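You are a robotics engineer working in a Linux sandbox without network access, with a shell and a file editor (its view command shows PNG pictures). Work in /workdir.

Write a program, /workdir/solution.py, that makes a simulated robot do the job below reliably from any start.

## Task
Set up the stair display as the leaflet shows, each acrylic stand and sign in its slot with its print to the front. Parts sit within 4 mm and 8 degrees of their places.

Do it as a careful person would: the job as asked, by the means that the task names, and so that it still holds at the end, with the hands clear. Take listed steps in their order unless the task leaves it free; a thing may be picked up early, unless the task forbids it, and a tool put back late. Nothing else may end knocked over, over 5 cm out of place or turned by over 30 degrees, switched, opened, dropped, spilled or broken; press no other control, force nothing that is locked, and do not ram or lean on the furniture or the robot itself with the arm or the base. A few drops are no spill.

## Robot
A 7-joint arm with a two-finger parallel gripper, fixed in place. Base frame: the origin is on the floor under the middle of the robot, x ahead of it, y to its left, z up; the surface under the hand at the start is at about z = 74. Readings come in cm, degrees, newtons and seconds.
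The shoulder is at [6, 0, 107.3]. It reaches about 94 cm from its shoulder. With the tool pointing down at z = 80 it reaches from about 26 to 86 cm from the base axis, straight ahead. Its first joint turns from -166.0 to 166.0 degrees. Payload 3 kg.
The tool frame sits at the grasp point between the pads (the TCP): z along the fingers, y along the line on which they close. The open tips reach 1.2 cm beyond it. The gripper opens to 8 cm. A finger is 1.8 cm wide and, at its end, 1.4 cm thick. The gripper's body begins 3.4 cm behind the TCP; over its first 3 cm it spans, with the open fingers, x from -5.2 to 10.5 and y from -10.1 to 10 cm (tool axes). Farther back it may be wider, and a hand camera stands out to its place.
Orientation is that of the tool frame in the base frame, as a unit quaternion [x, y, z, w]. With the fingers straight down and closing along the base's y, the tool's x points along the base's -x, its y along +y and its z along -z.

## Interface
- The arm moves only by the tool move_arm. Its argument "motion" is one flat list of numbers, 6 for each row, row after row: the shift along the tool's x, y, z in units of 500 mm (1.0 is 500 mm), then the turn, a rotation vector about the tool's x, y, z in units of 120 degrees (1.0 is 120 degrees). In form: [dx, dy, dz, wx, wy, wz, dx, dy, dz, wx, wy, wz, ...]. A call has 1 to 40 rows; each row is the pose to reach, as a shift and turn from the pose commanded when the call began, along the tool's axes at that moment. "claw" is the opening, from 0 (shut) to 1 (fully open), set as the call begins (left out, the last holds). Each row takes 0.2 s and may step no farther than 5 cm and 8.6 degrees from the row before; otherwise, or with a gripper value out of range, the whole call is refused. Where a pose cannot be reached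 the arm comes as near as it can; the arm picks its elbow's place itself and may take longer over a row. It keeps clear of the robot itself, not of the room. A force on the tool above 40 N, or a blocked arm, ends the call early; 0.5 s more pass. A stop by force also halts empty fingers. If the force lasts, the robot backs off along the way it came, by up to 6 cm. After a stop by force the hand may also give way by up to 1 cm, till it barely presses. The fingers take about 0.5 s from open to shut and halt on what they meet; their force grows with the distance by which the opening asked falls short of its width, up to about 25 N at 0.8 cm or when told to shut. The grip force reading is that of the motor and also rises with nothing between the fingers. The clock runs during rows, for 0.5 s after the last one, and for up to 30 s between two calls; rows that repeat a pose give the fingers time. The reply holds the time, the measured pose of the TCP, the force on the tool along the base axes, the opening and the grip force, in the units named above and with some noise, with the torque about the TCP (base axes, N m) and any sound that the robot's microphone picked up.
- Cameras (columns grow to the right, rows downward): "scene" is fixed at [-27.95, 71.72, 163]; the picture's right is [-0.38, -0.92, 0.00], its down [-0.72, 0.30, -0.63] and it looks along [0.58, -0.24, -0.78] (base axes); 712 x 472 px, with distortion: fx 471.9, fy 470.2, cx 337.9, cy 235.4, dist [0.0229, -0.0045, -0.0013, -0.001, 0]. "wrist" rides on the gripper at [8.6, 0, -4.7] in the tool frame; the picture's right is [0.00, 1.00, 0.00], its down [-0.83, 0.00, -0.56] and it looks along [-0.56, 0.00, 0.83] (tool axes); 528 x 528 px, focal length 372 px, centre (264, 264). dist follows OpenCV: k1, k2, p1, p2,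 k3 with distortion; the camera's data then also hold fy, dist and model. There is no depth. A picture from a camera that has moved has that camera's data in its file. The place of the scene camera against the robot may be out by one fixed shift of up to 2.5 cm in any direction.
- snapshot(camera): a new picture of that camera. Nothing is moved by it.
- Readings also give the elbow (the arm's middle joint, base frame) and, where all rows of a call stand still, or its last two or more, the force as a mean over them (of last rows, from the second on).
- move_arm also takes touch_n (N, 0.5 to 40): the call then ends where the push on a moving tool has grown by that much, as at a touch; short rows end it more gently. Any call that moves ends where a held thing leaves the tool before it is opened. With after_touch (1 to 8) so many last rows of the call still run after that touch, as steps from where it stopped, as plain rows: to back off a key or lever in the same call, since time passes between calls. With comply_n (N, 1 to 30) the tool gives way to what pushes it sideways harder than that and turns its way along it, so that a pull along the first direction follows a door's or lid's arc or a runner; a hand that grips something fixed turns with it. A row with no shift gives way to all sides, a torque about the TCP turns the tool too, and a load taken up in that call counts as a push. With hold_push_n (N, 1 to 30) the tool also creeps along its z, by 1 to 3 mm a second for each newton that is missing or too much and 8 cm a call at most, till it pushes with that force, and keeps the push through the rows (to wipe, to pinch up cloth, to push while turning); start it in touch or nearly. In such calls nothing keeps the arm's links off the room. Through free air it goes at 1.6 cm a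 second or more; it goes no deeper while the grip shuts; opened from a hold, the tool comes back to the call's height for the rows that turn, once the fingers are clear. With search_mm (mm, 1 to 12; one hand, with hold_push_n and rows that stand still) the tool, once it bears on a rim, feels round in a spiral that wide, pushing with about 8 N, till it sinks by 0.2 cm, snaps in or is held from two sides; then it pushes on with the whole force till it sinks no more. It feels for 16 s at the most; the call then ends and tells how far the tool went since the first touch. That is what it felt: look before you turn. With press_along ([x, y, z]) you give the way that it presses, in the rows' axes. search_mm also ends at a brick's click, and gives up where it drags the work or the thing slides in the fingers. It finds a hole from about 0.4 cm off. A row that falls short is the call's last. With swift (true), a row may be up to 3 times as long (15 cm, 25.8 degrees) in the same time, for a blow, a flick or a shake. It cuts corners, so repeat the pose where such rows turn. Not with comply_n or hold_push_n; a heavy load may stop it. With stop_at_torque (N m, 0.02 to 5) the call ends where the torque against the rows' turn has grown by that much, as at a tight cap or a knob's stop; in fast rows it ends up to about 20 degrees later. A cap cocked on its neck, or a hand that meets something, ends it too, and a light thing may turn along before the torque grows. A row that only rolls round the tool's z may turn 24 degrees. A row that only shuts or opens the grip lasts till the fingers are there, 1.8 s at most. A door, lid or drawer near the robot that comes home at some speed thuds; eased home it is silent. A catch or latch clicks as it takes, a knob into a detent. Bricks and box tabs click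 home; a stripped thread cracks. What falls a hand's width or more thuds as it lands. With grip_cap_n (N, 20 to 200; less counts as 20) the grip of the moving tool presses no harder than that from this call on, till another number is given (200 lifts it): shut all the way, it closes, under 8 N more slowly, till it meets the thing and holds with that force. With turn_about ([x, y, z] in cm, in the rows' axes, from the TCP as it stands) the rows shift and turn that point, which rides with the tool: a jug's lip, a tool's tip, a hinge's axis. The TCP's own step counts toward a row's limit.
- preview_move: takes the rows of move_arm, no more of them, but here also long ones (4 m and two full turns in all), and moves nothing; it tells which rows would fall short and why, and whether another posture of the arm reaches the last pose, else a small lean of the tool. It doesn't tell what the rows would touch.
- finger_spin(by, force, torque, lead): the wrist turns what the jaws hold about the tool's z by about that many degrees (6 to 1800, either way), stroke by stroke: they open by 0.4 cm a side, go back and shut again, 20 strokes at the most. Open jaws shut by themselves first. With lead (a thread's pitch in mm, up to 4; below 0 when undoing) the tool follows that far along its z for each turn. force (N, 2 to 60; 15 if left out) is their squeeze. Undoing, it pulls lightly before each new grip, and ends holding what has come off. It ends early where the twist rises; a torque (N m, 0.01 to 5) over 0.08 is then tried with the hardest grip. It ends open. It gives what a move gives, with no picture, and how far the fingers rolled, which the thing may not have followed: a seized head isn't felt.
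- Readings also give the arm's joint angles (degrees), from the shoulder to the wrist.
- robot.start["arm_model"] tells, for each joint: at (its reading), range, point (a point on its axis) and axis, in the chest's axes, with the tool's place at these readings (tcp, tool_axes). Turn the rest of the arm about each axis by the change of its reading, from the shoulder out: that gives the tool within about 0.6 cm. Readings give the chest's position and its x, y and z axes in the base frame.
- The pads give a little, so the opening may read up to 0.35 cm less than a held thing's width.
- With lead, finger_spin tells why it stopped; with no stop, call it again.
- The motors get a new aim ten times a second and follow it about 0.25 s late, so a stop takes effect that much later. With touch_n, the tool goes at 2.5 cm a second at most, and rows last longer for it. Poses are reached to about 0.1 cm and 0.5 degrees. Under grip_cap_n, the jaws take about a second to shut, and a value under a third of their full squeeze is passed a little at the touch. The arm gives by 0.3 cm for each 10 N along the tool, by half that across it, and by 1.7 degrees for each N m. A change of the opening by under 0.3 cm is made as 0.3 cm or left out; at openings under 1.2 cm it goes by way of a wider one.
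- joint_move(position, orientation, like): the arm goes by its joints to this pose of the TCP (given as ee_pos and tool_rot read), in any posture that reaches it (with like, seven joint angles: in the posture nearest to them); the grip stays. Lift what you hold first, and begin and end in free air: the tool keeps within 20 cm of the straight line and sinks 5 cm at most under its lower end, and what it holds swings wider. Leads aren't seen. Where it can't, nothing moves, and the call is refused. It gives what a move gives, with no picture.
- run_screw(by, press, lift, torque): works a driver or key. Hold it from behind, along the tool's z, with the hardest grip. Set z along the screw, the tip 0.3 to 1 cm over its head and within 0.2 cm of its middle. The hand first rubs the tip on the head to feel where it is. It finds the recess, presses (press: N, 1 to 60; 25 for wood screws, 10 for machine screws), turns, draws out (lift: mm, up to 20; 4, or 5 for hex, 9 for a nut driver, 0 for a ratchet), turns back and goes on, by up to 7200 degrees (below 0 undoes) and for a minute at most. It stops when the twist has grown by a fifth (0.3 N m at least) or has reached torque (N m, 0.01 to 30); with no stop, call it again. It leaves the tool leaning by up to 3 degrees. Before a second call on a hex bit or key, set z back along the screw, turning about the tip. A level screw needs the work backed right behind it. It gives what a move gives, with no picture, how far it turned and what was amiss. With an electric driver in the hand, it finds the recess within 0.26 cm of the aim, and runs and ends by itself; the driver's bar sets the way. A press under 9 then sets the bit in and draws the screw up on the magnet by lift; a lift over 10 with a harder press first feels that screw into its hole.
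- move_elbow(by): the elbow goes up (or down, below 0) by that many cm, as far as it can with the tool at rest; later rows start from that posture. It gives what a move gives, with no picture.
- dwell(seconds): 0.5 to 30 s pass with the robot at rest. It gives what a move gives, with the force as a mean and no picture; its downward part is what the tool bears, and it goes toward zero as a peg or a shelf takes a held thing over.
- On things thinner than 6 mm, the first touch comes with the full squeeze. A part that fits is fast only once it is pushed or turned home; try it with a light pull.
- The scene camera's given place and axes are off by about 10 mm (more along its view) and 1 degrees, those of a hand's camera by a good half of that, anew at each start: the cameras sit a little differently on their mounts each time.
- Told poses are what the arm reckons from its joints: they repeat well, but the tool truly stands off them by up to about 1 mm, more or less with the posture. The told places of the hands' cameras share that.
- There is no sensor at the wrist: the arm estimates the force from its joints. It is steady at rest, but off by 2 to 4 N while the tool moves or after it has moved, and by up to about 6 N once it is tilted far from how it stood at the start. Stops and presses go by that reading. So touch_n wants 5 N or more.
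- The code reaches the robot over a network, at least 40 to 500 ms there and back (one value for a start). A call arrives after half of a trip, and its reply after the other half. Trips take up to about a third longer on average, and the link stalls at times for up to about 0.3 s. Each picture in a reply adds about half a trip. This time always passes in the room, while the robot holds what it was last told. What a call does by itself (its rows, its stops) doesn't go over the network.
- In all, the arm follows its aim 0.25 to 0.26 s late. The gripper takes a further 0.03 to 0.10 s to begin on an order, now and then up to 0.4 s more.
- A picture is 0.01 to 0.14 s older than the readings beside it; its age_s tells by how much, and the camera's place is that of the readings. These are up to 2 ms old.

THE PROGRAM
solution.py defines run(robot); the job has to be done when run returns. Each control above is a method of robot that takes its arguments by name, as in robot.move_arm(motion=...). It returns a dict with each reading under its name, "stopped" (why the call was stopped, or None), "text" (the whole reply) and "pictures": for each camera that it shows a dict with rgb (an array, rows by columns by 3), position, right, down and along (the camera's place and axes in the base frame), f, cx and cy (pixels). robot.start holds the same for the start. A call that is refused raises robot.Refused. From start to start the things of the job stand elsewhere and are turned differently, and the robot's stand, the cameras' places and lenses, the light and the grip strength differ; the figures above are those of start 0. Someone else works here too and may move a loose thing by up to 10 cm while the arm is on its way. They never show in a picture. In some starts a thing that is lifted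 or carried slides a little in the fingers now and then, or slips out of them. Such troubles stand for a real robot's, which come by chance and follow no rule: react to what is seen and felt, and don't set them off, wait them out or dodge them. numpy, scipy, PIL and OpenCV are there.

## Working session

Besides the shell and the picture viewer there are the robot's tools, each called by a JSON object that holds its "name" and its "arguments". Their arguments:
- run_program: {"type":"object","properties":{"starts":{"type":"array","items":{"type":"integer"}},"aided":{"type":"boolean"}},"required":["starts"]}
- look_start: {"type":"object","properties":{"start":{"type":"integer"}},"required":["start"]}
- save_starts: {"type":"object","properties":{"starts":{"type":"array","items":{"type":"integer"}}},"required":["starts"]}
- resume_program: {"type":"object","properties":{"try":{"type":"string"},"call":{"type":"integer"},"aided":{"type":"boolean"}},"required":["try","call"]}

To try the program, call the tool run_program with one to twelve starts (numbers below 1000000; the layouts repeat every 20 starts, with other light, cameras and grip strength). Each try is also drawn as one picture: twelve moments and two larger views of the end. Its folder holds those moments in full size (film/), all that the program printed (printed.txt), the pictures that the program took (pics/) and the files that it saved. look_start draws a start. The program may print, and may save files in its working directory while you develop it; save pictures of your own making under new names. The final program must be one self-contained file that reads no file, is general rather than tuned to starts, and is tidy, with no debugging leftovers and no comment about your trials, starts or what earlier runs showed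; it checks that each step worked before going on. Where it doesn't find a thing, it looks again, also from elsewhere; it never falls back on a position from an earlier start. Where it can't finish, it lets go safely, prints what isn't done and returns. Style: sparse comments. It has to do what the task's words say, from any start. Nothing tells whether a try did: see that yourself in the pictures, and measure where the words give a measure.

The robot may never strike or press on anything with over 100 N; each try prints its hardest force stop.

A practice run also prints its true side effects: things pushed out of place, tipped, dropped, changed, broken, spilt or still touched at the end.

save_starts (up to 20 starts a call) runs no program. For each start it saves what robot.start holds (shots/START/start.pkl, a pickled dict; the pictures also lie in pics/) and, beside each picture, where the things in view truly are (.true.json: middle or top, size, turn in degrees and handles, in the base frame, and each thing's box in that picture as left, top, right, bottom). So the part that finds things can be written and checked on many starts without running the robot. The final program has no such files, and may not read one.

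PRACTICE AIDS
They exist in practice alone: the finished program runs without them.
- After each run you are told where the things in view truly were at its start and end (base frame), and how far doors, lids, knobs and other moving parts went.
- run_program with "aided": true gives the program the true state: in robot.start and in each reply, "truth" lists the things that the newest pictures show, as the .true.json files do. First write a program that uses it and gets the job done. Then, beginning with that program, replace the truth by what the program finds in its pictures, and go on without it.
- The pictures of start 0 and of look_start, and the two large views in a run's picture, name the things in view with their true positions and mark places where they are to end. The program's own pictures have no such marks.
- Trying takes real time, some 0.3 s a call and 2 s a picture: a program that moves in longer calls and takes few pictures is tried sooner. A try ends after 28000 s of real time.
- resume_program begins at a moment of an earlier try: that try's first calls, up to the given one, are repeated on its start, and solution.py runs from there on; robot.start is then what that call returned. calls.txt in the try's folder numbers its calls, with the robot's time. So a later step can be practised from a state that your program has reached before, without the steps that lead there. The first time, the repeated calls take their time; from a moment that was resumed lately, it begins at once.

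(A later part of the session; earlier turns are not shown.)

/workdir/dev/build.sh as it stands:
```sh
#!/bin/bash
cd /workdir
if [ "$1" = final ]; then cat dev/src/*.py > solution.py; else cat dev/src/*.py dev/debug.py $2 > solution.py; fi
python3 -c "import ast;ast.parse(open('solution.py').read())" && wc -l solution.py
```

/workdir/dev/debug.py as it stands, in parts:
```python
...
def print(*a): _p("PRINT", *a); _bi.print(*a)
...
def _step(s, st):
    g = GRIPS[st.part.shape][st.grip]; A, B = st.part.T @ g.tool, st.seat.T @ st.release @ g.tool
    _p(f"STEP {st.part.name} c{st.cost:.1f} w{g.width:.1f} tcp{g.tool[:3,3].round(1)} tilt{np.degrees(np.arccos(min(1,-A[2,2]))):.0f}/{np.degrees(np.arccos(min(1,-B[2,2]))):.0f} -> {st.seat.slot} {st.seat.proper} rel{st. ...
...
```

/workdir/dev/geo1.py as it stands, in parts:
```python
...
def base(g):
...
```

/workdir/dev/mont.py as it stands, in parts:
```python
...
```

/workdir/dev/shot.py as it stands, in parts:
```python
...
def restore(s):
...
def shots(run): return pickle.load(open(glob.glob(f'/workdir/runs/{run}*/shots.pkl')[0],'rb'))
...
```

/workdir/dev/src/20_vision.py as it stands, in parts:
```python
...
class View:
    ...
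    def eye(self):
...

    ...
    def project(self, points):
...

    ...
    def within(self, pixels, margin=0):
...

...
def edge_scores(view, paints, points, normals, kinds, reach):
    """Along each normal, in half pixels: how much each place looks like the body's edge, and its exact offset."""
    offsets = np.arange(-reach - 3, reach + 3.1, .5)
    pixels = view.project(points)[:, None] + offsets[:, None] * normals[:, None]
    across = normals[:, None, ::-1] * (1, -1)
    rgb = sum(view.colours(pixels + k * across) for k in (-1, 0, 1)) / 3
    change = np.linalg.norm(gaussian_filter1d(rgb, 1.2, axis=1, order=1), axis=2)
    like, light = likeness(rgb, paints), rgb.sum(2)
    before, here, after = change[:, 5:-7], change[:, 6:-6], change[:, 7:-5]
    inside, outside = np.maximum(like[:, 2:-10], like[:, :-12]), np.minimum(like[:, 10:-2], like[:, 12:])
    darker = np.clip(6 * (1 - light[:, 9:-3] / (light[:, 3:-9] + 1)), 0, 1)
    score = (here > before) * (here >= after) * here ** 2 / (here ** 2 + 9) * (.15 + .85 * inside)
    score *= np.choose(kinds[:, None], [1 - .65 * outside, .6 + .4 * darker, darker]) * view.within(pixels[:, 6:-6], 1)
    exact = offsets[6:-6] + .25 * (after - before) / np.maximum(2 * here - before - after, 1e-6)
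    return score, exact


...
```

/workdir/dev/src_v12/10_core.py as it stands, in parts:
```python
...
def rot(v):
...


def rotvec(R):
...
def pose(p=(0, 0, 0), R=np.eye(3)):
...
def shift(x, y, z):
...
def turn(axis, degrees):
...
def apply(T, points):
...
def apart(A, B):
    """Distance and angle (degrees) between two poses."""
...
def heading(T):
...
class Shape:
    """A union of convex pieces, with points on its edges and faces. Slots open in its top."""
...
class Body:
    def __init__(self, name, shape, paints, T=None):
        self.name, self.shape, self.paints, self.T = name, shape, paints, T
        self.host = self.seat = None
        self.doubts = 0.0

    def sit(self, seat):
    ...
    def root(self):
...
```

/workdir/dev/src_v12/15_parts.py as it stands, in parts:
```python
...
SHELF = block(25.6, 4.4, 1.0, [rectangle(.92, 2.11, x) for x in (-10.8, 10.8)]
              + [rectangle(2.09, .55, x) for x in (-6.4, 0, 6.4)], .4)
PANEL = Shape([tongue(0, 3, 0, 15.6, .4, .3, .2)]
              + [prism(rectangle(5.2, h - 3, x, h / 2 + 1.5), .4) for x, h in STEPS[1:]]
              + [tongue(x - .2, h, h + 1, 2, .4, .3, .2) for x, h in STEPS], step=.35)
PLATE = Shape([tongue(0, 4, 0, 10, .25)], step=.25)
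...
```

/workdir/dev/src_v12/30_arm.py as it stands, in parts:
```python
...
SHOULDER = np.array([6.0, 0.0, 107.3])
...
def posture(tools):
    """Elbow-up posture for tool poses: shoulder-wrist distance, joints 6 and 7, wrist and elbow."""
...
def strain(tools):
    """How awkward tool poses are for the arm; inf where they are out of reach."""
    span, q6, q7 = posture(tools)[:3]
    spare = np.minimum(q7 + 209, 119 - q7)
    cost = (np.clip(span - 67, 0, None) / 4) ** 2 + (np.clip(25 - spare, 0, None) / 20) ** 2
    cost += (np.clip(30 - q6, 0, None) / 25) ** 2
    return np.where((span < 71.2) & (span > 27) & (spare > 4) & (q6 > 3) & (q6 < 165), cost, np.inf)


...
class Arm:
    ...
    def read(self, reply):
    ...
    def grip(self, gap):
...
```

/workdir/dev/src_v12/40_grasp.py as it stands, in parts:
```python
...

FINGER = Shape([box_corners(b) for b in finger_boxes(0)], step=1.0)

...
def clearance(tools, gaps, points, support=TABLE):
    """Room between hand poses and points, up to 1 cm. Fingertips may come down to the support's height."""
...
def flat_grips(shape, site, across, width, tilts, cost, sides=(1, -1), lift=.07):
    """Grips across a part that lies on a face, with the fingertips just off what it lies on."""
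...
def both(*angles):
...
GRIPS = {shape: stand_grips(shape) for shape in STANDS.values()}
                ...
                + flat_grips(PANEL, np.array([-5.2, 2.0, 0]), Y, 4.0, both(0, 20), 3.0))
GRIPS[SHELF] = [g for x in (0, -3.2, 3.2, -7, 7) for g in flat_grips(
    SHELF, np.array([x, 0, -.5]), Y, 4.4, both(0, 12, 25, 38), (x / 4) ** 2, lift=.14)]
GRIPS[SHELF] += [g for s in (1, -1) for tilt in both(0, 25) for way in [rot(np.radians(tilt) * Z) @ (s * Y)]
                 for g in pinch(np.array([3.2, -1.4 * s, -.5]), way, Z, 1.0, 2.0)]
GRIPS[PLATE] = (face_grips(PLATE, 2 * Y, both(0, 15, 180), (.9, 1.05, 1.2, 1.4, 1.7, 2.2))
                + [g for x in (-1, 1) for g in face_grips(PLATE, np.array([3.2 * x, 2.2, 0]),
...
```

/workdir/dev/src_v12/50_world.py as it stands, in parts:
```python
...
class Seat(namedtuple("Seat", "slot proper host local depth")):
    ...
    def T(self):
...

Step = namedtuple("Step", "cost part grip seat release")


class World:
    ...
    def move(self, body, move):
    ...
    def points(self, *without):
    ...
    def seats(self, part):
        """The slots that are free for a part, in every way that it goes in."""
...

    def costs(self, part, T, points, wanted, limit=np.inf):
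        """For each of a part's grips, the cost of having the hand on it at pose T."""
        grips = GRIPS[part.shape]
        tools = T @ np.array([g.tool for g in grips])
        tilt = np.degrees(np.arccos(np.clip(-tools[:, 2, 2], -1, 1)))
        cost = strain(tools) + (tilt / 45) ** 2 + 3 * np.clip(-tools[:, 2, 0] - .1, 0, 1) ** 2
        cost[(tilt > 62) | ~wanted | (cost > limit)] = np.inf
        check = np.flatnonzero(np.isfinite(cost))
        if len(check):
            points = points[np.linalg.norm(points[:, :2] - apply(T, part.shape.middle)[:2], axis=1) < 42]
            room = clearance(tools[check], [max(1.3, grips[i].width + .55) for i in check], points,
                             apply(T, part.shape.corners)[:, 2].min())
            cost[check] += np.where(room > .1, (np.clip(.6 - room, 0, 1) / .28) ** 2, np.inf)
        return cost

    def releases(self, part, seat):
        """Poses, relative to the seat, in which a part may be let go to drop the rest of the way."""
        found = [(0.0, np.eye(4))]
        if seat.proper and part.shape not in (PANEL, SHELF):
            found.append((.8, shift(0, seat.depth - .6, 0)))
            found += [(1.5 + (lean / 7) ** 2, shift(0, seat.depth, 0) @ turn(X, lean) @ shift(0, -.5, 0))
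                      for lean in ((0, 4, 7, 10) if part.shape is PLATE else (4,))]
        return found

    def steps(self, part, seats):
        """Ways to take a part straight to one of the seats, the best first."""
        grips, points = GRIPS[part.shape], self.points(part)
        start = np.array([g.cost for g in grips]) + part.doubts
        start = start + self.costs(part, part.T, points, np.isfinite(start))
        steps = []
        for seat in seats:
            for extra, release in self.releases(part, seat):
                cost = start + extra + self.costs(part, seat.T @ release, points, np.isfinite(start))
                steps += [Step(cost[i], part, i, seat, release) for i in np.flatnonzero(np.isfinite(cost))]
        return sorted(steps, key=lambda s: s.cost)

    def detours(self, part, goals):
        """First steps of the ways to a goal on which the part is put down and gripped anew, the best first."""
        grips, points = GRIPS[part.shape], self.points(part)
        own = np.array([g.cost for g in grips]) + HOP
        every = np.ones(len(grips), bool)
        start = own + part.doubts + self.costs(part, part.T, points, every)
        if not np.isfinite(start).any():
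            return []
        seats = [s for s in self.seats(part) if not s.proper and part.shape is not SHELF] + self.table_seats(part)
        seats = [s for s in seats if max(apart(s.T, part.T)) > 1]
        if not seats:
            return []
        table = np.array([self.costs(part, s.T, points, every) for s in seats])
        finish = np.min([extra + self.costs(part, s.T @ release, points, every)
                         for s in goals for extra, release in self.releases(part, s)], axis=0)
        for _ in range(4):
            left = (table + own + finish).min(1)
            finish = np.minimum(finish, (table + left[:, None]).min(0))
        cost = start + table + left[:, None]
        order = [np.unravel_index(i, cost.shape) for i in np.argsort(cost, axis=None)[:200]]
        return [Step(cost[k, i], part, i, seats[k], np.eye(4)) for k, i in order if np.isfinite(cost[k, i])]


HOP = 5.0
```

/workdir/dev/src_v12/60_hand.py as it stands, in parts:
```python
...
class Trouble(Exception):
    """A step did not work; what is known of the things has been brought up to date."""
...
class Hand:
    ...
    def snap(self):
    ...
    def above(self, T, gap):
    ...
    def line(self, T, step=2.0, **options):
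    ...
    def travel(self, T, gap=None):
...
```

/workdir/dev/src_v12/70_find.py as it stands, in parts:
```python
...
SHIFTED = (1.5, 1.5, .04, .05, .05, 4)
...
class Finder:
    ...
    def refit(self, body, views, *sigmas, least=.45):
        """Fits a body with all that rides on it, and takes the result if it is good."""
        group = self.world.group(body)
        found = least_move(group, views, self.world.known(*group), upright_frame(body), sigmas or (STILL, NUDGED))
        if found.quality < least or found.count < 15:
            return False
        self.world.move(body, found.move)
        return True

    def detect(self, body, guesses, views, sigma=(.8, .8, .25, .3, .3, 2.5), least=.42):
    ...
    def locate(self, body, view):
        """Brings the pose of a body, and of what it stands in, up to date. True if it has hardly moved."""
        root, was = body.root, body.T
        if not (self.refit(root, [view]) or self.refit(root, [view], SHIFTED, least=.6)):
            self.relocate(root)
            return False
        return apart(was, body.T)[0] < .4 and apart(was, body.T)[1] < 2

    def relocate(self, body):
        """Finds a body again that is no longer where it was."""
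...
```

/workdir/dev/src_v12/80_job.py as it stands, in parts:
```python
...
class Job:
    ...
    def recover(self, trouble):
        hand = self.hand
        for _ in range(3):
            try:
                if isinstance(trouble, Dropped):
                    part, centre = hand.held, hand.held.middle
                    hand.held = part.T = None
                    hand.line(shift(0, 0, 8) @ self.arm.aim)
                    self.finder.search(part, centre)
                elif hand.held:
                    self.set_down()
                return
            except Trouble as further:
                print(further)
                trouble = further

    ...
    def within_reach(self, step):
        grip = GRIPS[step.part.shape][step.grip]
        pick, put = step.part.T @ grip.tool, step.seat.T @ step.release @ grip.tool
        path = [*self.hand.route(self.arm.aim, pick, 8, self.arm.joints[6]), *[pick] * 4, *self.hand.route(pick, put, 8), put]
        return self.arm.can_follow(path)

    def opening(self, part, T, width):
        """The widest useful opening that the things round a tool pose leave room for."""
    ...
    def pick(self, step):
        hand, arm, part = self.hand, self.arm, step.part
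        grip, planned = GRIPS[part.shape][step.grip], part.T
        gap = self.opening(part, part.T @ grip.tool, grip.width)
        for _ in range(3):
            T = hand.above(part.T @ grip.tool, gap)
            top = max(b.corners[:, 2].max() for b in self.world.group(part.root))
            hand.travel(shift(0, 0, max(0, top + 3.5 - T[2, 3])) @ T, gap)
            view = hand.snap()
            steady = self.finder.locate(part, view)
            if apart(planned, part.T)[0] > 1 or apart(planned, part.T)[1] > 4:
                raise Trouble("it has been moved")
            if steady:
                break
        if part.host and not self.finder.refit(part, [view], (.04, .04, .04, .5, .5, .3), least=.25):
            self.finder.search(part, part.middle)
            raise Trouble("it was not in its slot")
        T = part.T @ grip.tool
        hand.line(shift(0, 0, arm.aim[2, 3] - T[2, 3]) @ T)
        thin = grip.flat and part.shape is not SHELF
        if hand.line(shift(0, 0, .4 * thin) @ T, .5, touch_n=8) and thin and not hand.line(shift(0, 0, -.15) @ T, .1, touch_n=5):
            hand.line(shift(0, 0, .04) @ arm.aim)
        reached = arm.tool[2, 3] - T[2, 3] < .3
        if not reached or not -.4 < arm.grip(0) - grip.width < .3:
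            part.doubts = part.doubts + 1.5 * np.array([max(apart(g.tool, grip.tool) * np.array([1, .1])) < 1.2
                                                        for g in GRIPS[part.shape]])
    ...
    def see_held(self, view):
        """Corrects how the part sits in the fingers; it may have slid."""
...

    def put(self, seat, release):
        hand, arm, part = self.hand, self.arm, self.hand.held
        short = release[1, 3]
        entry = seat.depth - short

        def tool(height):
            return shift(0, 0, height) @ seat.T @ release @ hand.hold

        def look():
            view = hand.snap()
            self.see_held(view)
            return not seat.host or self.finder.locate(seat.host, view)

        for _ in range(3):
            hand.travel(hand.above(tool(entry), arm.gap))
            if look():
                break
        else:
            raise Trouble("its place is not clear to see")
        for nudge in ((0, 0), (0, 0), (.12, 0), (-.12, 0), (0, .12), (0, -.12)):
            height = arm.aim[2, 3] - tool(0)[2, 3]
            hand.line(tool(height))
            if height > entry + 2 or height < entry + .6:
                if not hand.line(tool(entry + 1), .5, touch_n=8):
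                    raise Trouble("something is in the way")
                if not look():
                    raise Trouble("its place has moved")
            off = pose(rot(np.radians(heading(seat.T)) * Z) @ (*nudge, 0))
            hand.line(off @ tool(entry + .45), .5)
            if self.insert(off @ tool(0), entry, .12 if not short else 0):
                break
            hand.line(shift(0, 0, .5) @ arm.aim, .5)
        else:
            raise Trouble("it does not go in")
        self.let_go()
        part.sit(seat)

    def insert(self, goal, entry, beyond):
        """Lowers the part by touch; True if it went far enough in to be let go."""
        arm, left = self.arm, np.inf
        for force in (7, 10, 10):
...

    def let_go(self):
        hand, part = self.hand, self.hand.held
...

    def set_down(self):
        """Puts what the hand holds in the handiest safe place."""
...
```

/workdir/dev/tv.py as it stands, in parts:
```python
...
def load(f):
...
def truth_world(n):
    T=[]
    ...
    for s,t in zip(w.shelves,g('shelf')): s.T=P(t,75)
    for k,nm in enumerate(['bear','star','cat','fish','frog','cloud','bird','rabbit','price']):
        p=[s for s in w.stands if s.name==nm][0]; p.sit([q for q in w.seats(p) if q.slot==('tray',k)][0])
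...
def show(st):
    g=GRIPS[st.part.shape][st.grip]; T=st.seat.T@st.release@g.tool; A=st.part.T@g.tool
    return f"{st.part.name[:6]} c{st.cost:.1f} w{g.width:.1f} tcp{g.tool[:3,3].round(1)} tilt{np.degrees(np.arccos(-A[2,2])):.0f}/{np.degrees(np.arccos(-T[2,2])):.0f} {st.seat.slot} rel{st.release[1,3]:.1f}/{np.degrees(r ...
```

View /workdir/v/a.png

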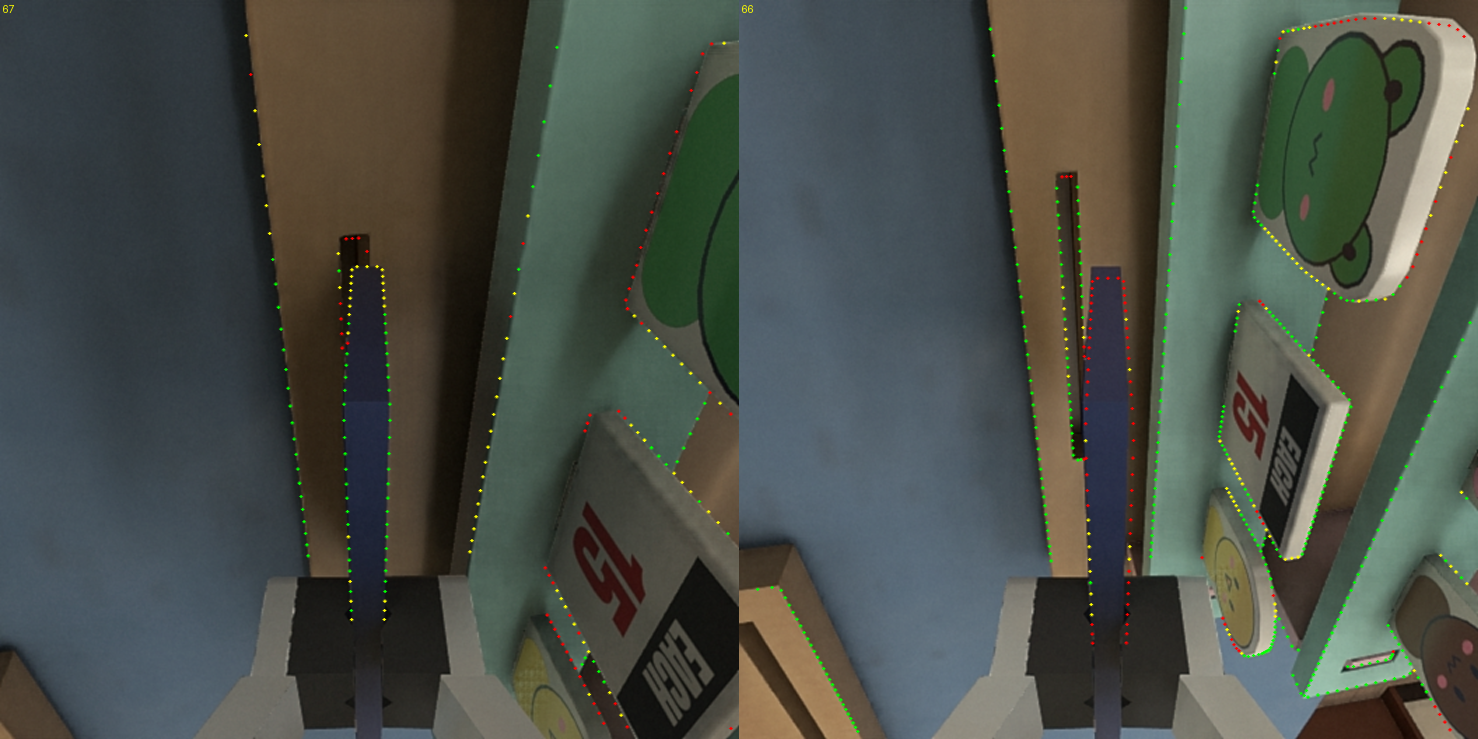

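View /workdir/v/b.png

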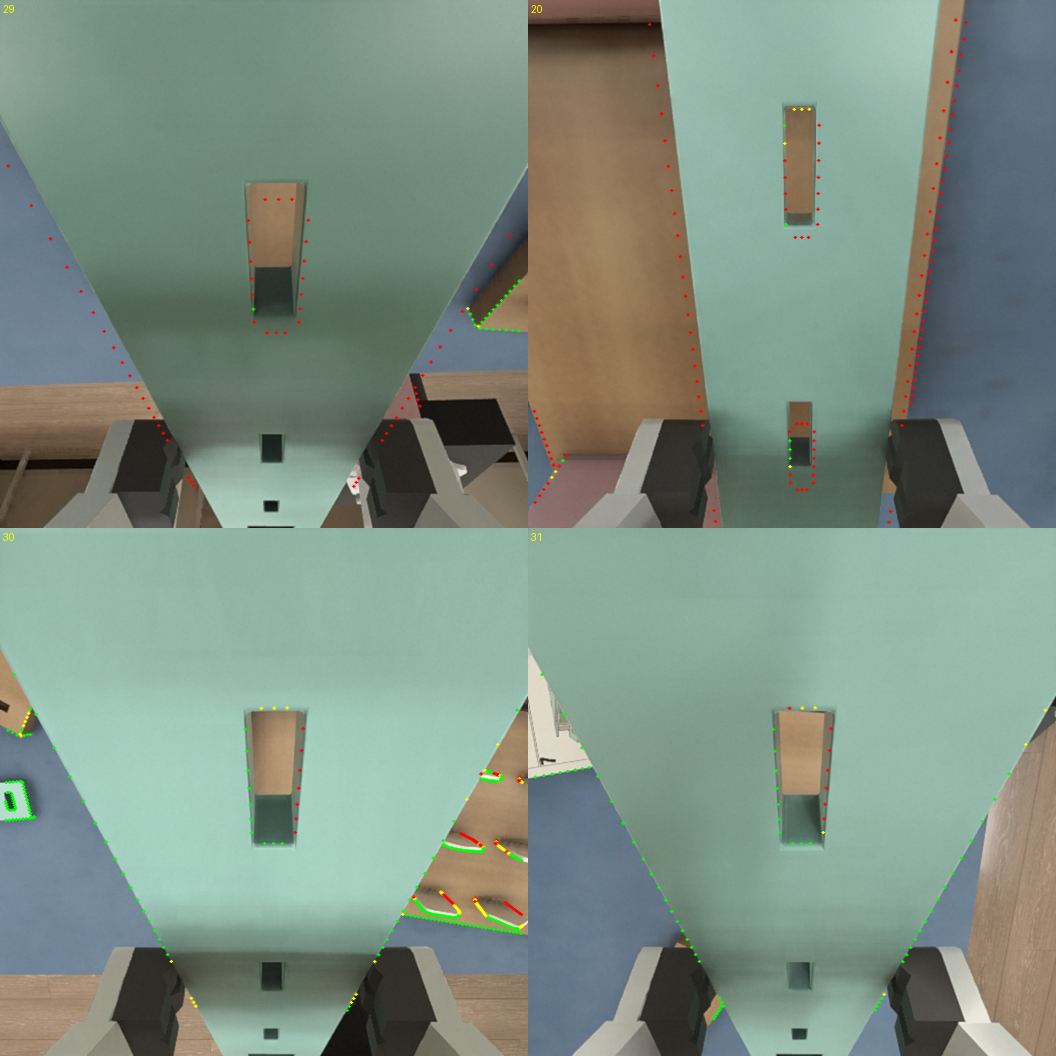

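```bash
cd /workdir; python3 - <<'E'
def sub(f,a,b,n=1):
    p='dev/src/'+f; s=open(p).read(); assert s.count(a)>=1,(f,a); open(p,'w').write(s.replace(a,b) if n==0 else s.replace(a,b,n))
sub('20_vision.py',"here ** 2 / (here ** 2 + 9) *","here ** 2 / (here ** 2 + (1.2 + light[:, 6:-6] / 200) ** 2) *")
sub('20_vision.py',"""    score = (here > before) * (here >= after) * here ** 2 / (here ** 2 + (1.2 + light[:, 6:-6] / 200) ** 2) * (.15 + .85 * inside)
""","""    faint = 1.2 + light[:, 6:-6] / 200
    score = (here > before) * (here >= after) * here ** 2 / (here ** 2 + faint ** 2) * (.15 + .85 * inside)
""")
sub('10_core.py',"        self.doubts = 0.0\n","        self.doubts, self.least_fit = 0.0, .42\n")
sub('40_grasp.py',"""GRIPS[SHELF] = [g for x in (0, -3.2, 3.2, -7, 7) for g in flat_grips(
    SHELF, np.array([x, 0, -.5]), Y, 4.4, both(0, 12, 25, 38), (x / 4) ** 2, lift=.14)]
""","""# With the camera close to it, a shelf would hide everything else.
GRIPS[SHELF] = [g._replace(cost=g.cost + (max(7 - abs(apply(g.tool, CAMERA)[2] + .5), 0) / 1.8) ** 2)
                for x in (0, -3.2, 3.2, -7, 7)
                for g in flat_grips(SHELF, np.array([x, 0, -.5]), Y, 4.4, both(0, 12, 18, 25, 38), (x / 4) ** 2, lift=.14)]
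""")
sub('40_grasp.py',"FINGER = Shape(","CAMERA = np.array([8.6, 0, -4.7])\nFINGER = Shape(")
sub('50_world.py',"""            found += [(1.5 + (lean / 7) ** 2, shift(0, seat.depth, 0) @ turn(X, lean) @ shift(0, -.5, 0))
                      for lean in ((0, 4, 7, 10) if part.shape is PLATE else (4,))]
""","""            leans = ((3, .6), (3, .7), (4, .6), (4, .7), (5, .6), (5, .7)) if part.shape is PLATE else ((4, .55),)
            found += [(1.5 + (lean / 5) ** 2 + 4 * (.7 - inside), shift(0, seat.depth, 0) @ turn(X, lean) @ shift(0, -inside, 0))
                      for lean, inside in leans]
""")
sub('50_world.py',"\n\n\nHOP = 5.0\n","\n")
sub('50_world.py','Step = namedtuple("Step", "cost part grip seat release")\n','Step = namedtuple("Step", "cost part grip seat release")\nREGRIP_COST = 5.0\n')
sub('50_world.py',"+ HOP","+ REGRIP_COST")
sub('70_find.py',"""        if found.quality < least or found.count < 15:
            return False
        self.world.move(body, found.move)
        return True
""","""        hidden = found.count < 15
        if found.quality >= least and not hidden:
            self.world.move(body, found.move)
        return found.quality >= least or hidden
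""")
sub('70_find.py','''and takes the result if it is good."""''','''and takes the result if it is good. False if it is not there."""''')
sub('70_find.py',"""        if not (self.refit(root, [view]) or self.refit(root, [view], SHIFTED, least=.6)):
            self.relocate(root)
            return False
        return apart(was, body.T)[0] < .4 and apart(was, body.T)[1] < 2
""","""        seen = self.refit(root, [view], least=root.least_fit) or self.refit(root, [view], SHIFTED, least=.6)
        if not seen:
            self.relocate(root)
        steady = apart(was, body.T)[0] < .4 and apart(was, body.T)[1] < 2
        if steady and not seen:
            root.least_fit *= .7
        return steady and seen
""")
p='dev/src/80_job.py'; s=open(p).read()
old=s[s.index("    def put(self"):s.index("    def let_go")]
new='''    def put(self, seat, release):
        hand, arm, part = self.hand, self.arm, self.hand.held
        entry = seat.depth - release[1, 3]
        nudges = [(0, 0), (0, 0), (.12, 0), (-.12, 0), (0, .12), (0, -.12)]

        def tool(height):
            return shift(0, 0, height) @ seat.T @ release @ hand.hold

        def steady():
            view = hand.snap()
            self.see_held(view)
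            return not seat.host or self.finder.locate(seat.host, view)

        for _ in range(4):
            hand.travel(hand.above(tool(entry), arm.gap))
            if not steady():
                continue
            while nudges:
                height = arm.aim[2, 3] - tool(0)[2, 3]
                hand.line(tool(height))
                if not entry + .6 < height < entry + 2:
                    if not hand.line(tool(entry + 1), .5, touch_n=8):
                        raise Trouble("something is in the way")
                    if not steady():
                        break
                off = pose(rot(np.radians(heading(seat.T)) * Z) @ (*nudges.pop(0), 0))
                hand.line(off @ tool(entry + .45), .5)
                if self.insert(off @ tool(0), entry, .12 * (entry == seat.depth)):
                    self.let_go()
                    part.sit(seat)
                    return
                hand.line(shift(0, 0, .5) @ arm.aim, .5)
            else:
                raise Trouble("it does not go in")
        raise Trouble("its place is not clear to see")

    def insert(self, goal, entry, beyond):
        """Lowers the part by touch; True if it went far enough in to be let go."""
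        arm, left = self.arm, np.inf
        for force in (7, 10, 10):
            through = self.hand.line(shift(0, 0, goal[2, 3] - beyond - arm.aim[2, 3]) @ arm.aim, .16, touch_n=force)
            left, before = arm.tool[2, 3] - goal[2, 3], left
            if through or left < .15 or left > before - .08:
                break
        return left < entry - (.45 if beyond else .36) or not entry

'''
s=s.replace(old,new)
s=s.replace("""                elif hand.held:
                    self.set_down()
                return
""","""                elif hand.held:
                    self.set_down()
                    self.finder.locate(self.world.base, hand.look(self.world.base.middle, 36, 70))
                return
""")
open(p,'w').write(s)
E
cat dev/t8.py; dev/build.sh
```

```text
exec(open('/workdir/dev/tv.py').read())
print({k:len(v) for k,v in zip(list(STANDS)+['panel','shelf','plate'],GRIPS.values())})
order=sys.argv[1].split(',')
for n in map(int,sys.argv[2:]):
    w=truth_world(n); t0=time.time(); out=[]
    w.bare=np.array([w.base.T[:2,3]*k for k in (.6,.7)])
    for nm in ['side panel']*2+['shelf']*3+order+['name plate']:
        parts=[p for p in w.parts if p.name==nm and p.T is not None and not (p.seat and p.seat.proper)]
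        if not parts: out.append('none'); continue
        def goals(p):
            g=[s for s in w.seats(p) if s.proper]
            return [s for s in g if s.slot==g[0].slot] if nm=='shelf' else g
        for k in range(4):
            if not goals(parts[0]): break
            st=sorted([s for p in parts for s in w.steps(p,goals(p))[:1]],key=lambda s:s.cost)
            if not st: st=sorted([s for p in parts for s in w.detours(p,goals(p))[:1]],key=lambda s:s.cost)
            if not st: out.append(nm+' FAIL'); parts[0].sit(goals(parts[0])[0]); break
            st=st[0]; out.append(show(st) if len(sys.argv)<4 else f"{st.cost:.1f}{'' if st.seat.proper else '*'}"); st.part.sit(st.seat)
            if st.seat.proper: break
    print(n,round(time.time()-t0,1),*out,sep='\n' if len(sys.argv)<4 else ' ')
1778 solution.py
```

```bash
cd /workdir; nproc; O=cloud,star,fish,cat,rabbit,bear,frog,bird,price; python3 dev/t8.py $O 8; python3 dev/t8.py $O 0 1 2 3 4 > /tmp/a & python3 dev/t8.py $O 5 6 7 9 10 >/tmp/b & python3 dev/t8.py $O 11 12 13 14 15 > /tmp/c & python3 dev/t8.py $O 16 17 18 19 > /tmp/d; wait; cat /tmp/{a,b,c,d} | grep -v "^{"
```

```text
2
{'cloud': 226, 'star': 226, 'fish': 226, 'cat': 226, 'rabbit': 226, 'bear': 226, 'frog': 226, 'price': 248, 'bird': 226, 'panel': 204, 'shelf': 192, 'plate': 252}
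8
5.9
side p c0.0 w0.8 tcp[ 5.2 10.   0. ] tilt0/0 ('groove', -1) rel0.0/0
side p c0.2 w0.8 tcp[ 5.2 10.   0. ] tilt0/0 ('groove', 1) rel0.0/0
shelf c0.1 w4.4 tcp[-0.1  0.   0.5] tilt12/12 ('step', 0) rel0.0/0
shelf c0.1 w4.4 tcp[-0.1  0.   0.5] tilt12/12 ('step', 1) rel0.0/0
shelf c0.1 w4.4 tcp[-0.1  0.   0.5] tilt12/12 ('step', 2) rel0.0/0
cloud c0.0 w0.5 tcp[0.  4.4 0. ] tilt0/0 ('shelf', 2, 0) rel0.0/0
star c0.1 w0.5 tcp[0. 5. 0.] tilt0/0 ('shelf', 2, 1) rel0.0/0
fish c0.0 w0.5 tcp[0.  4.4 0. ] tilt0/0 ('shelf', 2, 2) rel0.0/0
cat c1.4 w0.5 tcp[-1.1  5.5  0. ] tilt30/30 ('shelf', 1, 0) rel0.0/0
rabbit c1.9 w0.5 tcp[-0.7  6.2  0. ] tilt15/15 ('shelf', 1, 1) rel0.4/0
bear c2.6 w0.5 tcp[0.  5.6 0. ] tilt0/0 ('shelf', 1, 2) rel0.4/0
frog c2.6 w4.1 tcp[0.  3.8 0. ] tilt8/8 ('shelf', 0, 0) rel0.0/0
bird c2.8 w4.1 tcp[0.  3.9 0. ] tilt8/8 ('shelf', 0, 2) rel0.0/0
price c2.7 w4.8 tcp[0.  5.5 0. ] tilt8/8 ('shelf', 0, 1) rel0.0/0
name p c6.7 w0.5 tcp[0.  4.2 0. ] tilt0/5 front rel0.7/5
0 14.8 1.1 14.3* 1.0 0.1 2.7 0.1 0.0 0.1 0.0 1.7 1.9 2.7 2.1 2.0 2.5 6.6
1 15.2 0.9 12.7* 0.4 0.1 0.1 0.5 0.0 0.2 0.2 1.6 1.9 3.0 2.4 2.6 3.3 6.6
2 15.1 0.8 1.7 0.1 0.1 4.0 0.0 0.2 0.1 1.4 1.9 2.5 2.9 2.3 2.6 6.9
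3 4.6 1.8 4.3 0.1 0.5 none 0.0 0.0 0.0 2.7 1.5 2.5 name plate FAIL
4 11.4 1.2 15.4* 0.4 0.1 0.1 1.0 0.0 0.3 0.2 1.7 1.9 2.5 2.8 2.4 2.5 6.6
5 14.1 0.1 0.6 0.1 0.1 0.1 0.0 0.1 0.0 1.7 1.9 2.5 2.5 2.0 2.5 6.7
6 14.9 0.9 2.4 0.1 0.5 1.3 0.0 0.1 0.0 1.4 1.9 2.5 2.9 2.2 2.7 7.0
7 12.0 0.9 2.1 0.1 0.1 0.6 0.0 0.0 0.0 1.7 1.9 2.5 1.8 1.6 2.5 7.3
9 13.8 0.9 2.3 0.1 0.2 0.7 0.0 0.2 0.1 1.4 1.9 2.5 3.0 5.5 2.9 7.2
10 8.7 0.0 1.0 0.1 0.1 0.5 0.0 0.2 0.0 1.4 1.9 2.5 2.5 2.0 2.5 6.6
11 18.1 0.4 1.9 0.1 0.1 0.1 0.0 0.0 0.0 1.7 1.9 2.5 1.7 1.5 2.5 name plate FAIL
12 14.4 0.2 1.2 0.1 0.1 0.7 0.0 0.2 0.1 1.4 1.9 2.5 3.1 5.5 2.9 7.3
13 13.6 0.0 0.4 0.1 0.1 0.1 0.1 0.3 0.2 1.4 1.9 2.6 3.0 5.5 2.8 7.1
14 12.6 0.0 0.9 0.1 0.1 0.1 0.0 0.1 0.0 1.7 1.9 2.5 2.2 2.0 2.5 6.6
15 7.3 0.3 0.7 0.1 0.1 0.2 0.2 0.3 0.3 1.7 1.9 2.6 3.2 2.8 2.7 6.6
16 15.1 0.5 1.5 0.1 0.8 1.2 0.1 0.3 0.1 1.5 1.9 2.6 4.5 4.1 4.2 6.6
17 14.5 0.0 0.9 0.1 0.1 0.1 0.1 0.3 0.1 1.7 1.9 2.6 4.4 4.0 3.9 6.6
18 12.7 0.5 11.8* 0.0 0.1 0.2 0.7 0.0 0.0 0.0 1.7 1.9 2.5 1.7 1.6 2.5 6.9
19 11.4 0.0 1.4 0.1 0.9 0.1 0.3 0.2 0.2 1.7 1.9 2.5 6.5 2.6 3.6 7.1
```

```bash
cd /workdir; cat > dev/t16.py <<'E'
exec(open('/workdir/dev/tv.py').read())
for n in map(int,sys.argv[1:]):
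    w=truth_world(n)
    for p in w.parts[:-1]:
        if p.T is None: p.T=np.eye(4)
        p.sit([s for s in w.seats(p) if s.proper][0])
    p=w.plate; pts=w.points(p); seat=[s for s in w.seats(p) if s.proper][0]
    print(n,'base',w.base.T[:2,3].round(1),round(heading(w.base.T)),'slot',seat.T[:2,3].round(1))
    G=GRIPS[PLATE]; start=np.array([g.cost for g in G])+w.costs(p,p.T,pts,np.ones(len(G),bool))
    for extra,rel in w.releases(p,seat):
        tools=seat.T@rel@np.array([g.tool for g in G]); room=clearance(tools,[1.3]*len(G),pts,0); st=strain(tools); po=posture(tools)
        ok=[i for i in range(len(G)) if room[i]>.05 and -tools[i][2,2]>.4]
        print(' rel',rel[1,3].round(2),np.degrees(rotvec(rel)[0]).round(),[(G[i].tool[:2,3].round(1).tolist(),room[i].round(2).item(),st[i].round(1).item(),po[0][i].round(0).item(),po[2][i].round().item(),start[i].round(1).item()) for i in ok][:6])
E
python3 dev/t16.py 11 3
```

```text
11 base [41.1 47.4] 46 slot [47.2 41.5]
 rel 0.0 0.0 []
 rel 0.8 0.0 []
 rel 0.8 3.0 [([0.0, 4.3], 0.13, 0.0, 50.0, -187.0, inf), ([0.0, 4.3], 0.13, 0.0, 50.0, -7.0, inf), ([0.0, 4.2], 0.13, 0.0, 50.0, -187.0, inf), ([0.0, 4.2], 0.13, 0.0, 50.0, -7.0, inf)]
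 rel 0.7 3.0 [([0.0, 4.3], 0.13, 0.0, 50.0, -187.0, inf), ([0.0, 4.3], 0.13, 0.0, 50.0, -7.0, inf)]
 rel 0.8 4.0 [([0.0, 4.3], 0.18, 0.0, 50.0, -188.0, inf), ([0.0, 4.3], 0.18, 0.0, 50.0, -8.0, inf), ([0.0, 4.2], 0.17, 0.0, 50.0, -188.0, inf), ([0.0, 4.2], 0.17, 0.0, 50.0, -8.0, inf), ([0.0, 4.0], 0.07, 0.0, 50.0, -188.0, inf), ([0.0, 4.0], 0.07, 0.0, 50.0, -8.0, inf)]
 rel 0.7 4.0 [([0.0, 4.3], 0.18, 0.0, 50.0, -188.0, inf), ([0.0, 4.3], 0.18, 0.0, 50.0, -8.0, inf), ([0.0, 4.2], 0.12, 0.0, 50.0, -188.0, inf), ([0.0, 4.2], 0.12, 0.0, 50.0, -8.0, inf)]
 rel 0.8 5.0 [([0.6, 4.3], 0.08, 0.0, 56.0, -187.0, inf), ([0.6, 4.3], 0.08, 0.0, 56.0, -7.0, inf), ([0.0, 4.3], 0.24, 0.1, 50.0, -190.0, inf), ([0.0, 4.3], 0.24, 0.0, 50.0, -10.0, inf), ([0.0, 4.2], 0.22, 0.1, 50.0, -190.0, inf), ([0.0, 4.2], 0.22, 0.0, 50.0, -10.0, inf)]
 rel 0.7 5.0 [([0.0, 4.3], 0.22, 0.1, 50.0, -190.0, inf), ([0.0, 4.3], 0.22, 0.0, 50.0, -10.0, inf), ([0.0, 4.2], 0.2, 0.1, 50.0, -190.0, inf), ([0.0, 4.2], 0.2, 0.0, 50.0, -10.0, inf)]
3 base [48.6 52.9] 142 slot [53.8 59.6]
 rel 0.0 0.0 []
 rel 0.8 0.0 []
 rel 0.8 3.0 [([0.0, 4.3], 0.13, 0.3, 69.0, 89.0, inf), ([0.0, 4.3], 0.13, 0.3, 69.0, -91.0, inf), ([0.0, 4.2], 0.13, 0.3, 69.0, 89.0, inf), ([0.0, 4.2], 0.13, 0.3, 69.0, -91.0, inf)]
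 rel 0.7 3.0 [([0.0, 4.3], 0.13, 0.3, 69.0, 89.0, inf), ([0.0, 4.3], 0.13, 0.3, 69.0, -91.0, inf)]
 rel 0.8 4.0 [([0.0, 4.3], 0.18, 0.4, 70.0, 89.0, inf), ([0.0, 4.3], 0.18, 0.4, 70.0, -91.0, inf), ([0.0, 4.2], 0.17, 0.4, 70.0, 89.0, inf), ([0.0, 4.2], 0.17, 0.4, 70.0, -91.0, inf), ([0.0, 4.0], 0.07, 0.4, 70.0, 89.0, inf), ([0.0, 4.0], 0.07, 0.4, 70.0, -91.0, inf)]
 rel 0.7 4.0 [([0.0, 4.3], 0.18, 0.4, 70.0, 89.0, inf), ([0.0, 4.3], 0.18, 0.4, 70.0, -91.0, inf), ([0.0, 4.2], 0.12, 0.4, 70.0, 89.0, inf), ([0.0, 4.2], 0.12, 0.4, 70.0, -91.0, inf)]
 rel 0.8 5.0 [([0.6, 4.3], 0.08, 0.7, 70.0, 99.0, inf), ([0.6, 4.3], 0.08, 0.7, 70.0, -81.0, inf), ([0.0, 4.3], 0.24, 0.6, 70.0, 89.0, inf), ([0.0, 4.3], 0.24, 0.6, 70.0, -91.0, inf), ([0.0, 4.2], 0.22, 0.6, 70.0, 89.0, inf), ([0.0, 4.2], 0.22, 0.6, 70.0, -91.0, inf)]
 rel 0.7 5.0 [([0.0, 4.3], 0.22, 0.6, 70.0, 89.0, inf), ([0.0, 4.3], 0.22, 0.6, 70.0, -91.0, inf), ([0.0, 4.2], 0.2, 0.6, 70.0, 89.0, inf), ([0.0, 4.2], 0.2, 0.6, 70.0, -91.0, inf)]
```

```bash
cd /workdir; cat > dev/t17.py <<'E'
exec(open('/workdir/dev/tv.py').read())
for n in range(20):
    w=truth_world(n)
    p=w.plate; G=GRIPS[PLATE]; i=[i for i,g in enumerate(G) if abs(g.tool[0,3])<.01 and abs(g.tool[1,3]-4.3)<.01]
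    tools=p.T@np.array([G[k].tool for k in i]); po=posture(tools)
    print(n,p.T[:2,3].round(1),round(np.linalg.norm(p.T[:2,3]-SHOULDER[:2]),1),round(heading(w.tray.T)),strain(tools).round(1),po[0].round(1),po[2].round(), clearance(tools,[1.3]*2,w.points(p,*w.stands),0), 'leaf' ,[ (t['centre'],t['yaw']) for f in glob.glob(f'/workdir/shots/{n}/pics/*scene*.true.json') for t in (lambda d:d if isinstance(d,list) else d.get('things',d))(json.load(open(f))) if 'name plate' in t['name']])
E
python3 dev/t17.py
```

```text
0 [69.2 32. ] 70.9 -46 [0. 0.] [62.5 62.5] [-107.   73.] [1. 1.] leaf [([69.3, 32.0, 77.0], -46.0)]
1 [59.5 35.4] 64.2 -28 [0. 0.] [55.9 55.9] [-119.   61.] [1. 1.] leaf [([59.6, 35.4, 77.0], -28.0)]
2 [ 74.1 -15.3] 69.8 -86 [0. 0.] [61.4 61.4] [-107.   73.] [1. 1.] leaf [([74.1, -15.2, 77.0], -86.0)]
3 [80.2 36.1] 82.5 -47 [inf inf] [74. 74.] [-107.   73.] [1. 1.] leaf [([80.1, 36.1, 77.0], -47.0)]
4 [70.9 -8.3] 65.4 -81 [0. 0.] [57.1 57.1] [-106.   74.] [1. 1.] leaf [([70.9, -8.3, 77.0], -81.0)]
5 [71.5 27.8] 71.2 -58 [0. 0.] [62.8 62.8] [-99.  81.] [1. 1.] leaf [([71.6, 27.8, 77.0], -58.0)]
6 [ 78.3 -12.2] 73.3 -84 [0. 0.] [64.9 64.9] [-106.   74.] [1. 1.] leaf [([78.3, -12.2, 77.0], -84.0)]
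7 [75. 38.] 78.8 -50 [0.7 0.7] [70.3 70.3] [-101.   79.] [1. 1.] leaf [([75.1, 38.0, 77.0], -50.0)]
8 [76.6 25.2] 75.0 -72 [0. 0.] [66.6 66.6] [-88.  92.] [1. 1.] leaf [([76.7, 25.1, 77.0], -72.0)]
9 [74.4 -6.6] 68.8 -88 [0. 0.] [60.4 60.4] [-97.  83.] [1. 1.] leaf [([74.5, -6.6, 77.0], -88.0)]
10 [ 75.1 -14. ] 70.5 -95 [0. 0.] [62.1 62.1] [-96.  84.] [1. 1.] leaf [([75.1, -13.9, 77.0], -95.0)]
11 [75.8 38.5] 79.7 -42 [inf inf] [71.2 71.2] [-109.   71.] [1. 1.] leaf [([75.8, 38.5, 77.0], -42.0)]
12 [ 72.2 -16.5] 68.3 -90 [0. 0.] [59.9 59.9] [-104.   76.] [1. 1.] leaf [([72.3, -16.5, 77.0], -90.0)]
13 [ 68.4 -17.4] 64.7 -90 [0. 0.] [56.4 56.4] [-106.   74.] [1. 1.] leaf [([68.4, -17.5, 77.0], -90.0)]
14 [ 29.5 -67.4] 71.4 -147 [0. 0.] [63. 63.] [-104.   76.] [1. 1.] leaf [([29.6, -67.4, 77.0], -147.0)]
15 [ 64.4 -15.2] 60.4 -91 [0. 0.] [52.1 52.1] [-104.   76.] [1. 1.] leaf [([64.5, -15.2, 77.0], -91.0)]
16 [ 71.1 -13.1] 66.4 -100 [0. 0.] [58.1 58.1] [-91.  89.] [1. 1.] leaf [([71.1, -13.2, 77.0], -100.0)]
17 [59.5 41.4] 67.6 -51 [0. 0.] [59.3 59.3] [-91.  89.] [1. 1.] leaf [([59.5, 41.5, 77.0], -51.0)]
18 [74.1 36.8] 77.4 -40 [0.2 0.2] [69. 69.] [-112.   68.] [1. 1.] leaf [([74.2, 36.7, 77.0], -40.0)]
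19 [60.3 37.4] 65.9 -23 [0. 0.] [57.6 57.6] [-122.   58.] [1. 1.] leaf [([60.3, 37.4, 77.0], -23.0)]
```

```bash
cd /workdir; ls v | head -80; ls -t v | head -5
```

```text
a.png
b.png
c.png
leaf.py
raw1.png
sc0.png
sc1.png
sc2.png
sc3.png
sc4.png
tray2.pkl
z.png
b.png
a.png
z.png
raw1.png
tray2.pkl
```

```bash
cd /workdir; cat > dev/t18.py <<'E'
exec(open('/workdir/dev/shot.py').read())
S=shots('012_start0'); best=None
for i,s in enumerate(S):
    v,w=restore(s)
    T=S[12]['poses'][3]; c=apply(T,np.array([(-21,0,.1),(21,0,.1),(21,29.7,.1),(-21,29.7,.1)])); px=v.project(c)
    g=apply(T,np.array([(x,y,.1) for x in np.linspace(-21,21,9) for y in np.linspace(0,29.7,7)])); n=v.within(v.project(g)).mean()
    if s['held'] is None and n>.5: print(i+1,round(n,2),round(cv2.contourArea(np.float32(px))**.5))
    if s['held'] is None and (best is None or n>best[0]): best=(n,v,px)
n,v,px=best
H=cv2.getPerspectiveTransform(np.float32(px),np.float32([(0,700),(990,700),(990,0),(0,0)]))
cv2.imwrite('v/a.png',cv2.warpPerspective(np.uint8(np.clip(v.rgb,0,255)),H,(990,700),flags=cv2.INTER_CUBIC)[...,::-1])
E
python3 dev/t18.py; cat v/leaf.py | head -20
```

```text
2 0.63 280
from PIL import Image
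import pickle,json
boxes={3:(400,90,630,350),4:(430,90,712,355),7:(470,100,712,360),8:(400,115,580,295),9:(450,105,700,365),10:(470,40,712,365),11:(450,50,690,280),13:(450,50,712,320),2:(190,35,360,205)}
W=Image.new('RGB',(1800,1800))
for k,(i,b) in enumerate(boxes.items()):
    s=pickle.load(open(f'shots/{i}/start.pkl','rb'))
    im=Image.fromarray(s['pictures']['scene']['rgb']).crop(b).resize((600,600),Image.LANCZOS)
    W.paste(im,(600*(k%3),600*(k//3)))
W.save('v/a.png')
```

View /workdir/v/a.png

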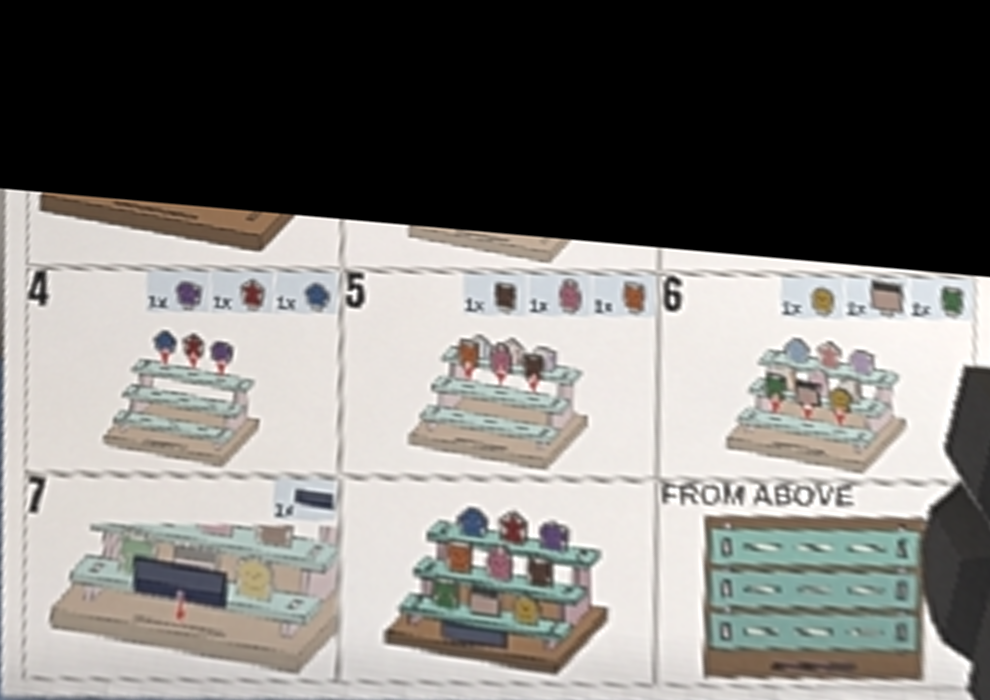

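```bash
cd /workdir; python3 - <<'E'
def sub(f,a,b,n=1):
    p='dev/src/'+f; s=open(p).read(); assert s.count(a)>=1,(f,a); open(p,'w').write(s.replace(a,b) if n==0 else s.replace(a,b,n))
sub('30_arm.py',"span < 71.2","span < 71.4")
sub('50_world.py','"cost part grip seat release"','"cost part take grip seat release"')
p='dev/src/50_world.py'; s=open(p).read()
old=s[s.index("    def steps(self"):s.index("    def detours")]
new='''    def takes(self, part, points):
        """For each grip, the cost of taking a part with it and the part's pose as it does: far off, it may be leant."""
        grips = GRIPS[part.shape]
        own = np.array([g.cost for g in grips]) + part.doubts
        leans = (0, 4, -4, 7, -7, 10, -10) if part.seat and part.shape is not SHELF and part.shape is not PANEL else (0,)
        poses = np.array([shift(0, 2, 0) @ turn(X, lean) @ shift(0, -2, 0) for lean in leans])
        costs, wanted = [], np.ones(len(grips), bool)
        for lean, take in zip(leans, poses):
            costs.append(own + (lean / 4) ** 2 + self.costs(part, part.T @ take, points, wanted))
            if not lean:
                wanted = np.array([g.width < 1 for g in grips]) & (posture(part.T @ [g.tool for g in grips])[0] > 70)
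        return np.min(costs, axis=0), poses[np.argmin(costs, axis=0)]

    def steps(self, part, seats):
        """Ways to take a part straight to one of the seats, the best first."""
        points = self.points(part)
        start, takes = self.takes(part, points)
        steps = []
        for seat in seats:
            for extra, release in self.releases(part, seat):
                cost = start + extra + self.costs(part, seat.T @ release, points, np.isfinite(start))
                steps += [Step(cost[i], part, takes[i], i, seat, release) for i in np.flatnonzero(np.isfinite(cost))]
        return sorted(steps, key=lambda s: s.cost)

'''
s=s.replace(old,new)
s=s.replace("        start = own + part.doubts + self.costs(part, part.T, points, every)\n","        start, takes = self.takes(part, points)\n")
s=s.replace("cost = start + table + left[:, None]","cost = start + REGRIP_COST + table + left[:, None]")
s=s.replace("Step(cost[k, i], part, i, seats[k], np.eye(4))","Step(cost[k, i], part, takes[i], i, seats[k], np.eye(4))")
s=s.replace("    def costs(self, part, T, points, wanted, limit=np.inf):","    def costs(self, part, T, points, wanted):").replace("(tilt > 62) | ~wanted | (cost > limit)","(tilt > 62) | ~wanted")
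open(p,'w').write(s)
sub('80_job.py',"pick, put = step.part.T @ grip.tool,","pick, put = step.part.T @ step.take @ grip.tool,")
sub('80_job.py',"""        grip, planned = GRIPS[part.shape][step.grip], part.T
        gap = self.opening(part, part.T @ grip.tool, grip.width)
        for _ in range(3):
            T = hand.above(part.T @ grip.tool, gap)
""","""        grip, planned = GRIPS[part.shape][step.grip], part.T
        reach = step.take @ grip.tool
        gap = self.opening(part, part.T @ reach, grip.width)
        for _ in range(3):
            T = hand.above(part.T @ reach, gap)
""")
sub('80_job.py',"        T = part.T @ grip.tool\n","        T = part.T @ reach\n")
E
sed -i 's/A=st.part.T@g.tool/A=st.part.T@st.take@g.tool/' dev/tv.py; sed -i 's/A, B = st.part.T @ g.tool,/A, B = st.part.T @ st.take @ g.tool,/' dev/debug.py
python3 - <<'E'
p='/workdir/dev/tv.py'; s=open(p).read()
s=s.replace("    for k,nm in enumerate(['bear'","    for s in w.shelves:\n        if s.T is None: s.T=w.shelves[0].T@shift(0,-7,0)\n    for k,nm in enumerate(['bear'")
open(p,'w').write(s)
E
O=cloud,star,fish,cat,rabbit,bear,frog,bird,price; python3 dev/t8.py $O 3 | tail -8 & python3 dev/t8.py $O 11 | tail -1; wait; dev/build.sh
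```

```text
fish c0.0 w0.5 tcp[0.  4.4 0. ] tilt0/0 ('shelf', 2, 2) rel0.0/0
cat c1.4 w0.5 tcp[-1.1  5.5  0. ] tilt30/30 ('shelf', 1, 0) rel0.0/0
rabbit c1.9 w0.5 tcp[-0.7  6.2  0. ] tilt15/15 ('shelf', 1, 1) rel0.4/0
bear c2.5 w0.5 tcp[0.5 5.6 0. ] tilt15/15 ('shelf', 1, 2) rel0.4/0
frog c1.9 w4.1 tcp[ 0.   3.5 -0. ] tilt15/15 ('shelf', 0, 0) rel0.0/0
bird c1.7 w4.1 tcp[ 0.   3.6 -0. ] tilt15/15 ('shelf', 0, 2) rel0.0/0
price c2.5 w4.8 tcp[0.  5.5 0. ] tilt8/8 ('shelf', 0, 1) rel0.0/0
name p c14.3 w0.5 tcp[0.  4.2 0. ] tilt10/5 front rel0.7/5
name p c7.8 w0.5 tcp[0.  4.2 0. ] tilt0/5 front rel0.7/5
1791 solution.py
```

```bash
cd /workdir; sed -i 's/face_grips(PLATE, 2 \* Y, both(0, 15, 180)/face_grips(PLATE, 2 * Y, both(0, 7, 15, 180)/' dev/src/40_grasp.py; O=cloud,star,fish,cat,rabbit,bear,frog,bird,price; python3 dev/t8.py $O 3 | tail -1; dev/build.sh
```

```text
name p c12.2 w0.5 tcp[-0.3  4.3  0. ] tilt10/9 front rel0.8/5
1791 solution.py
```

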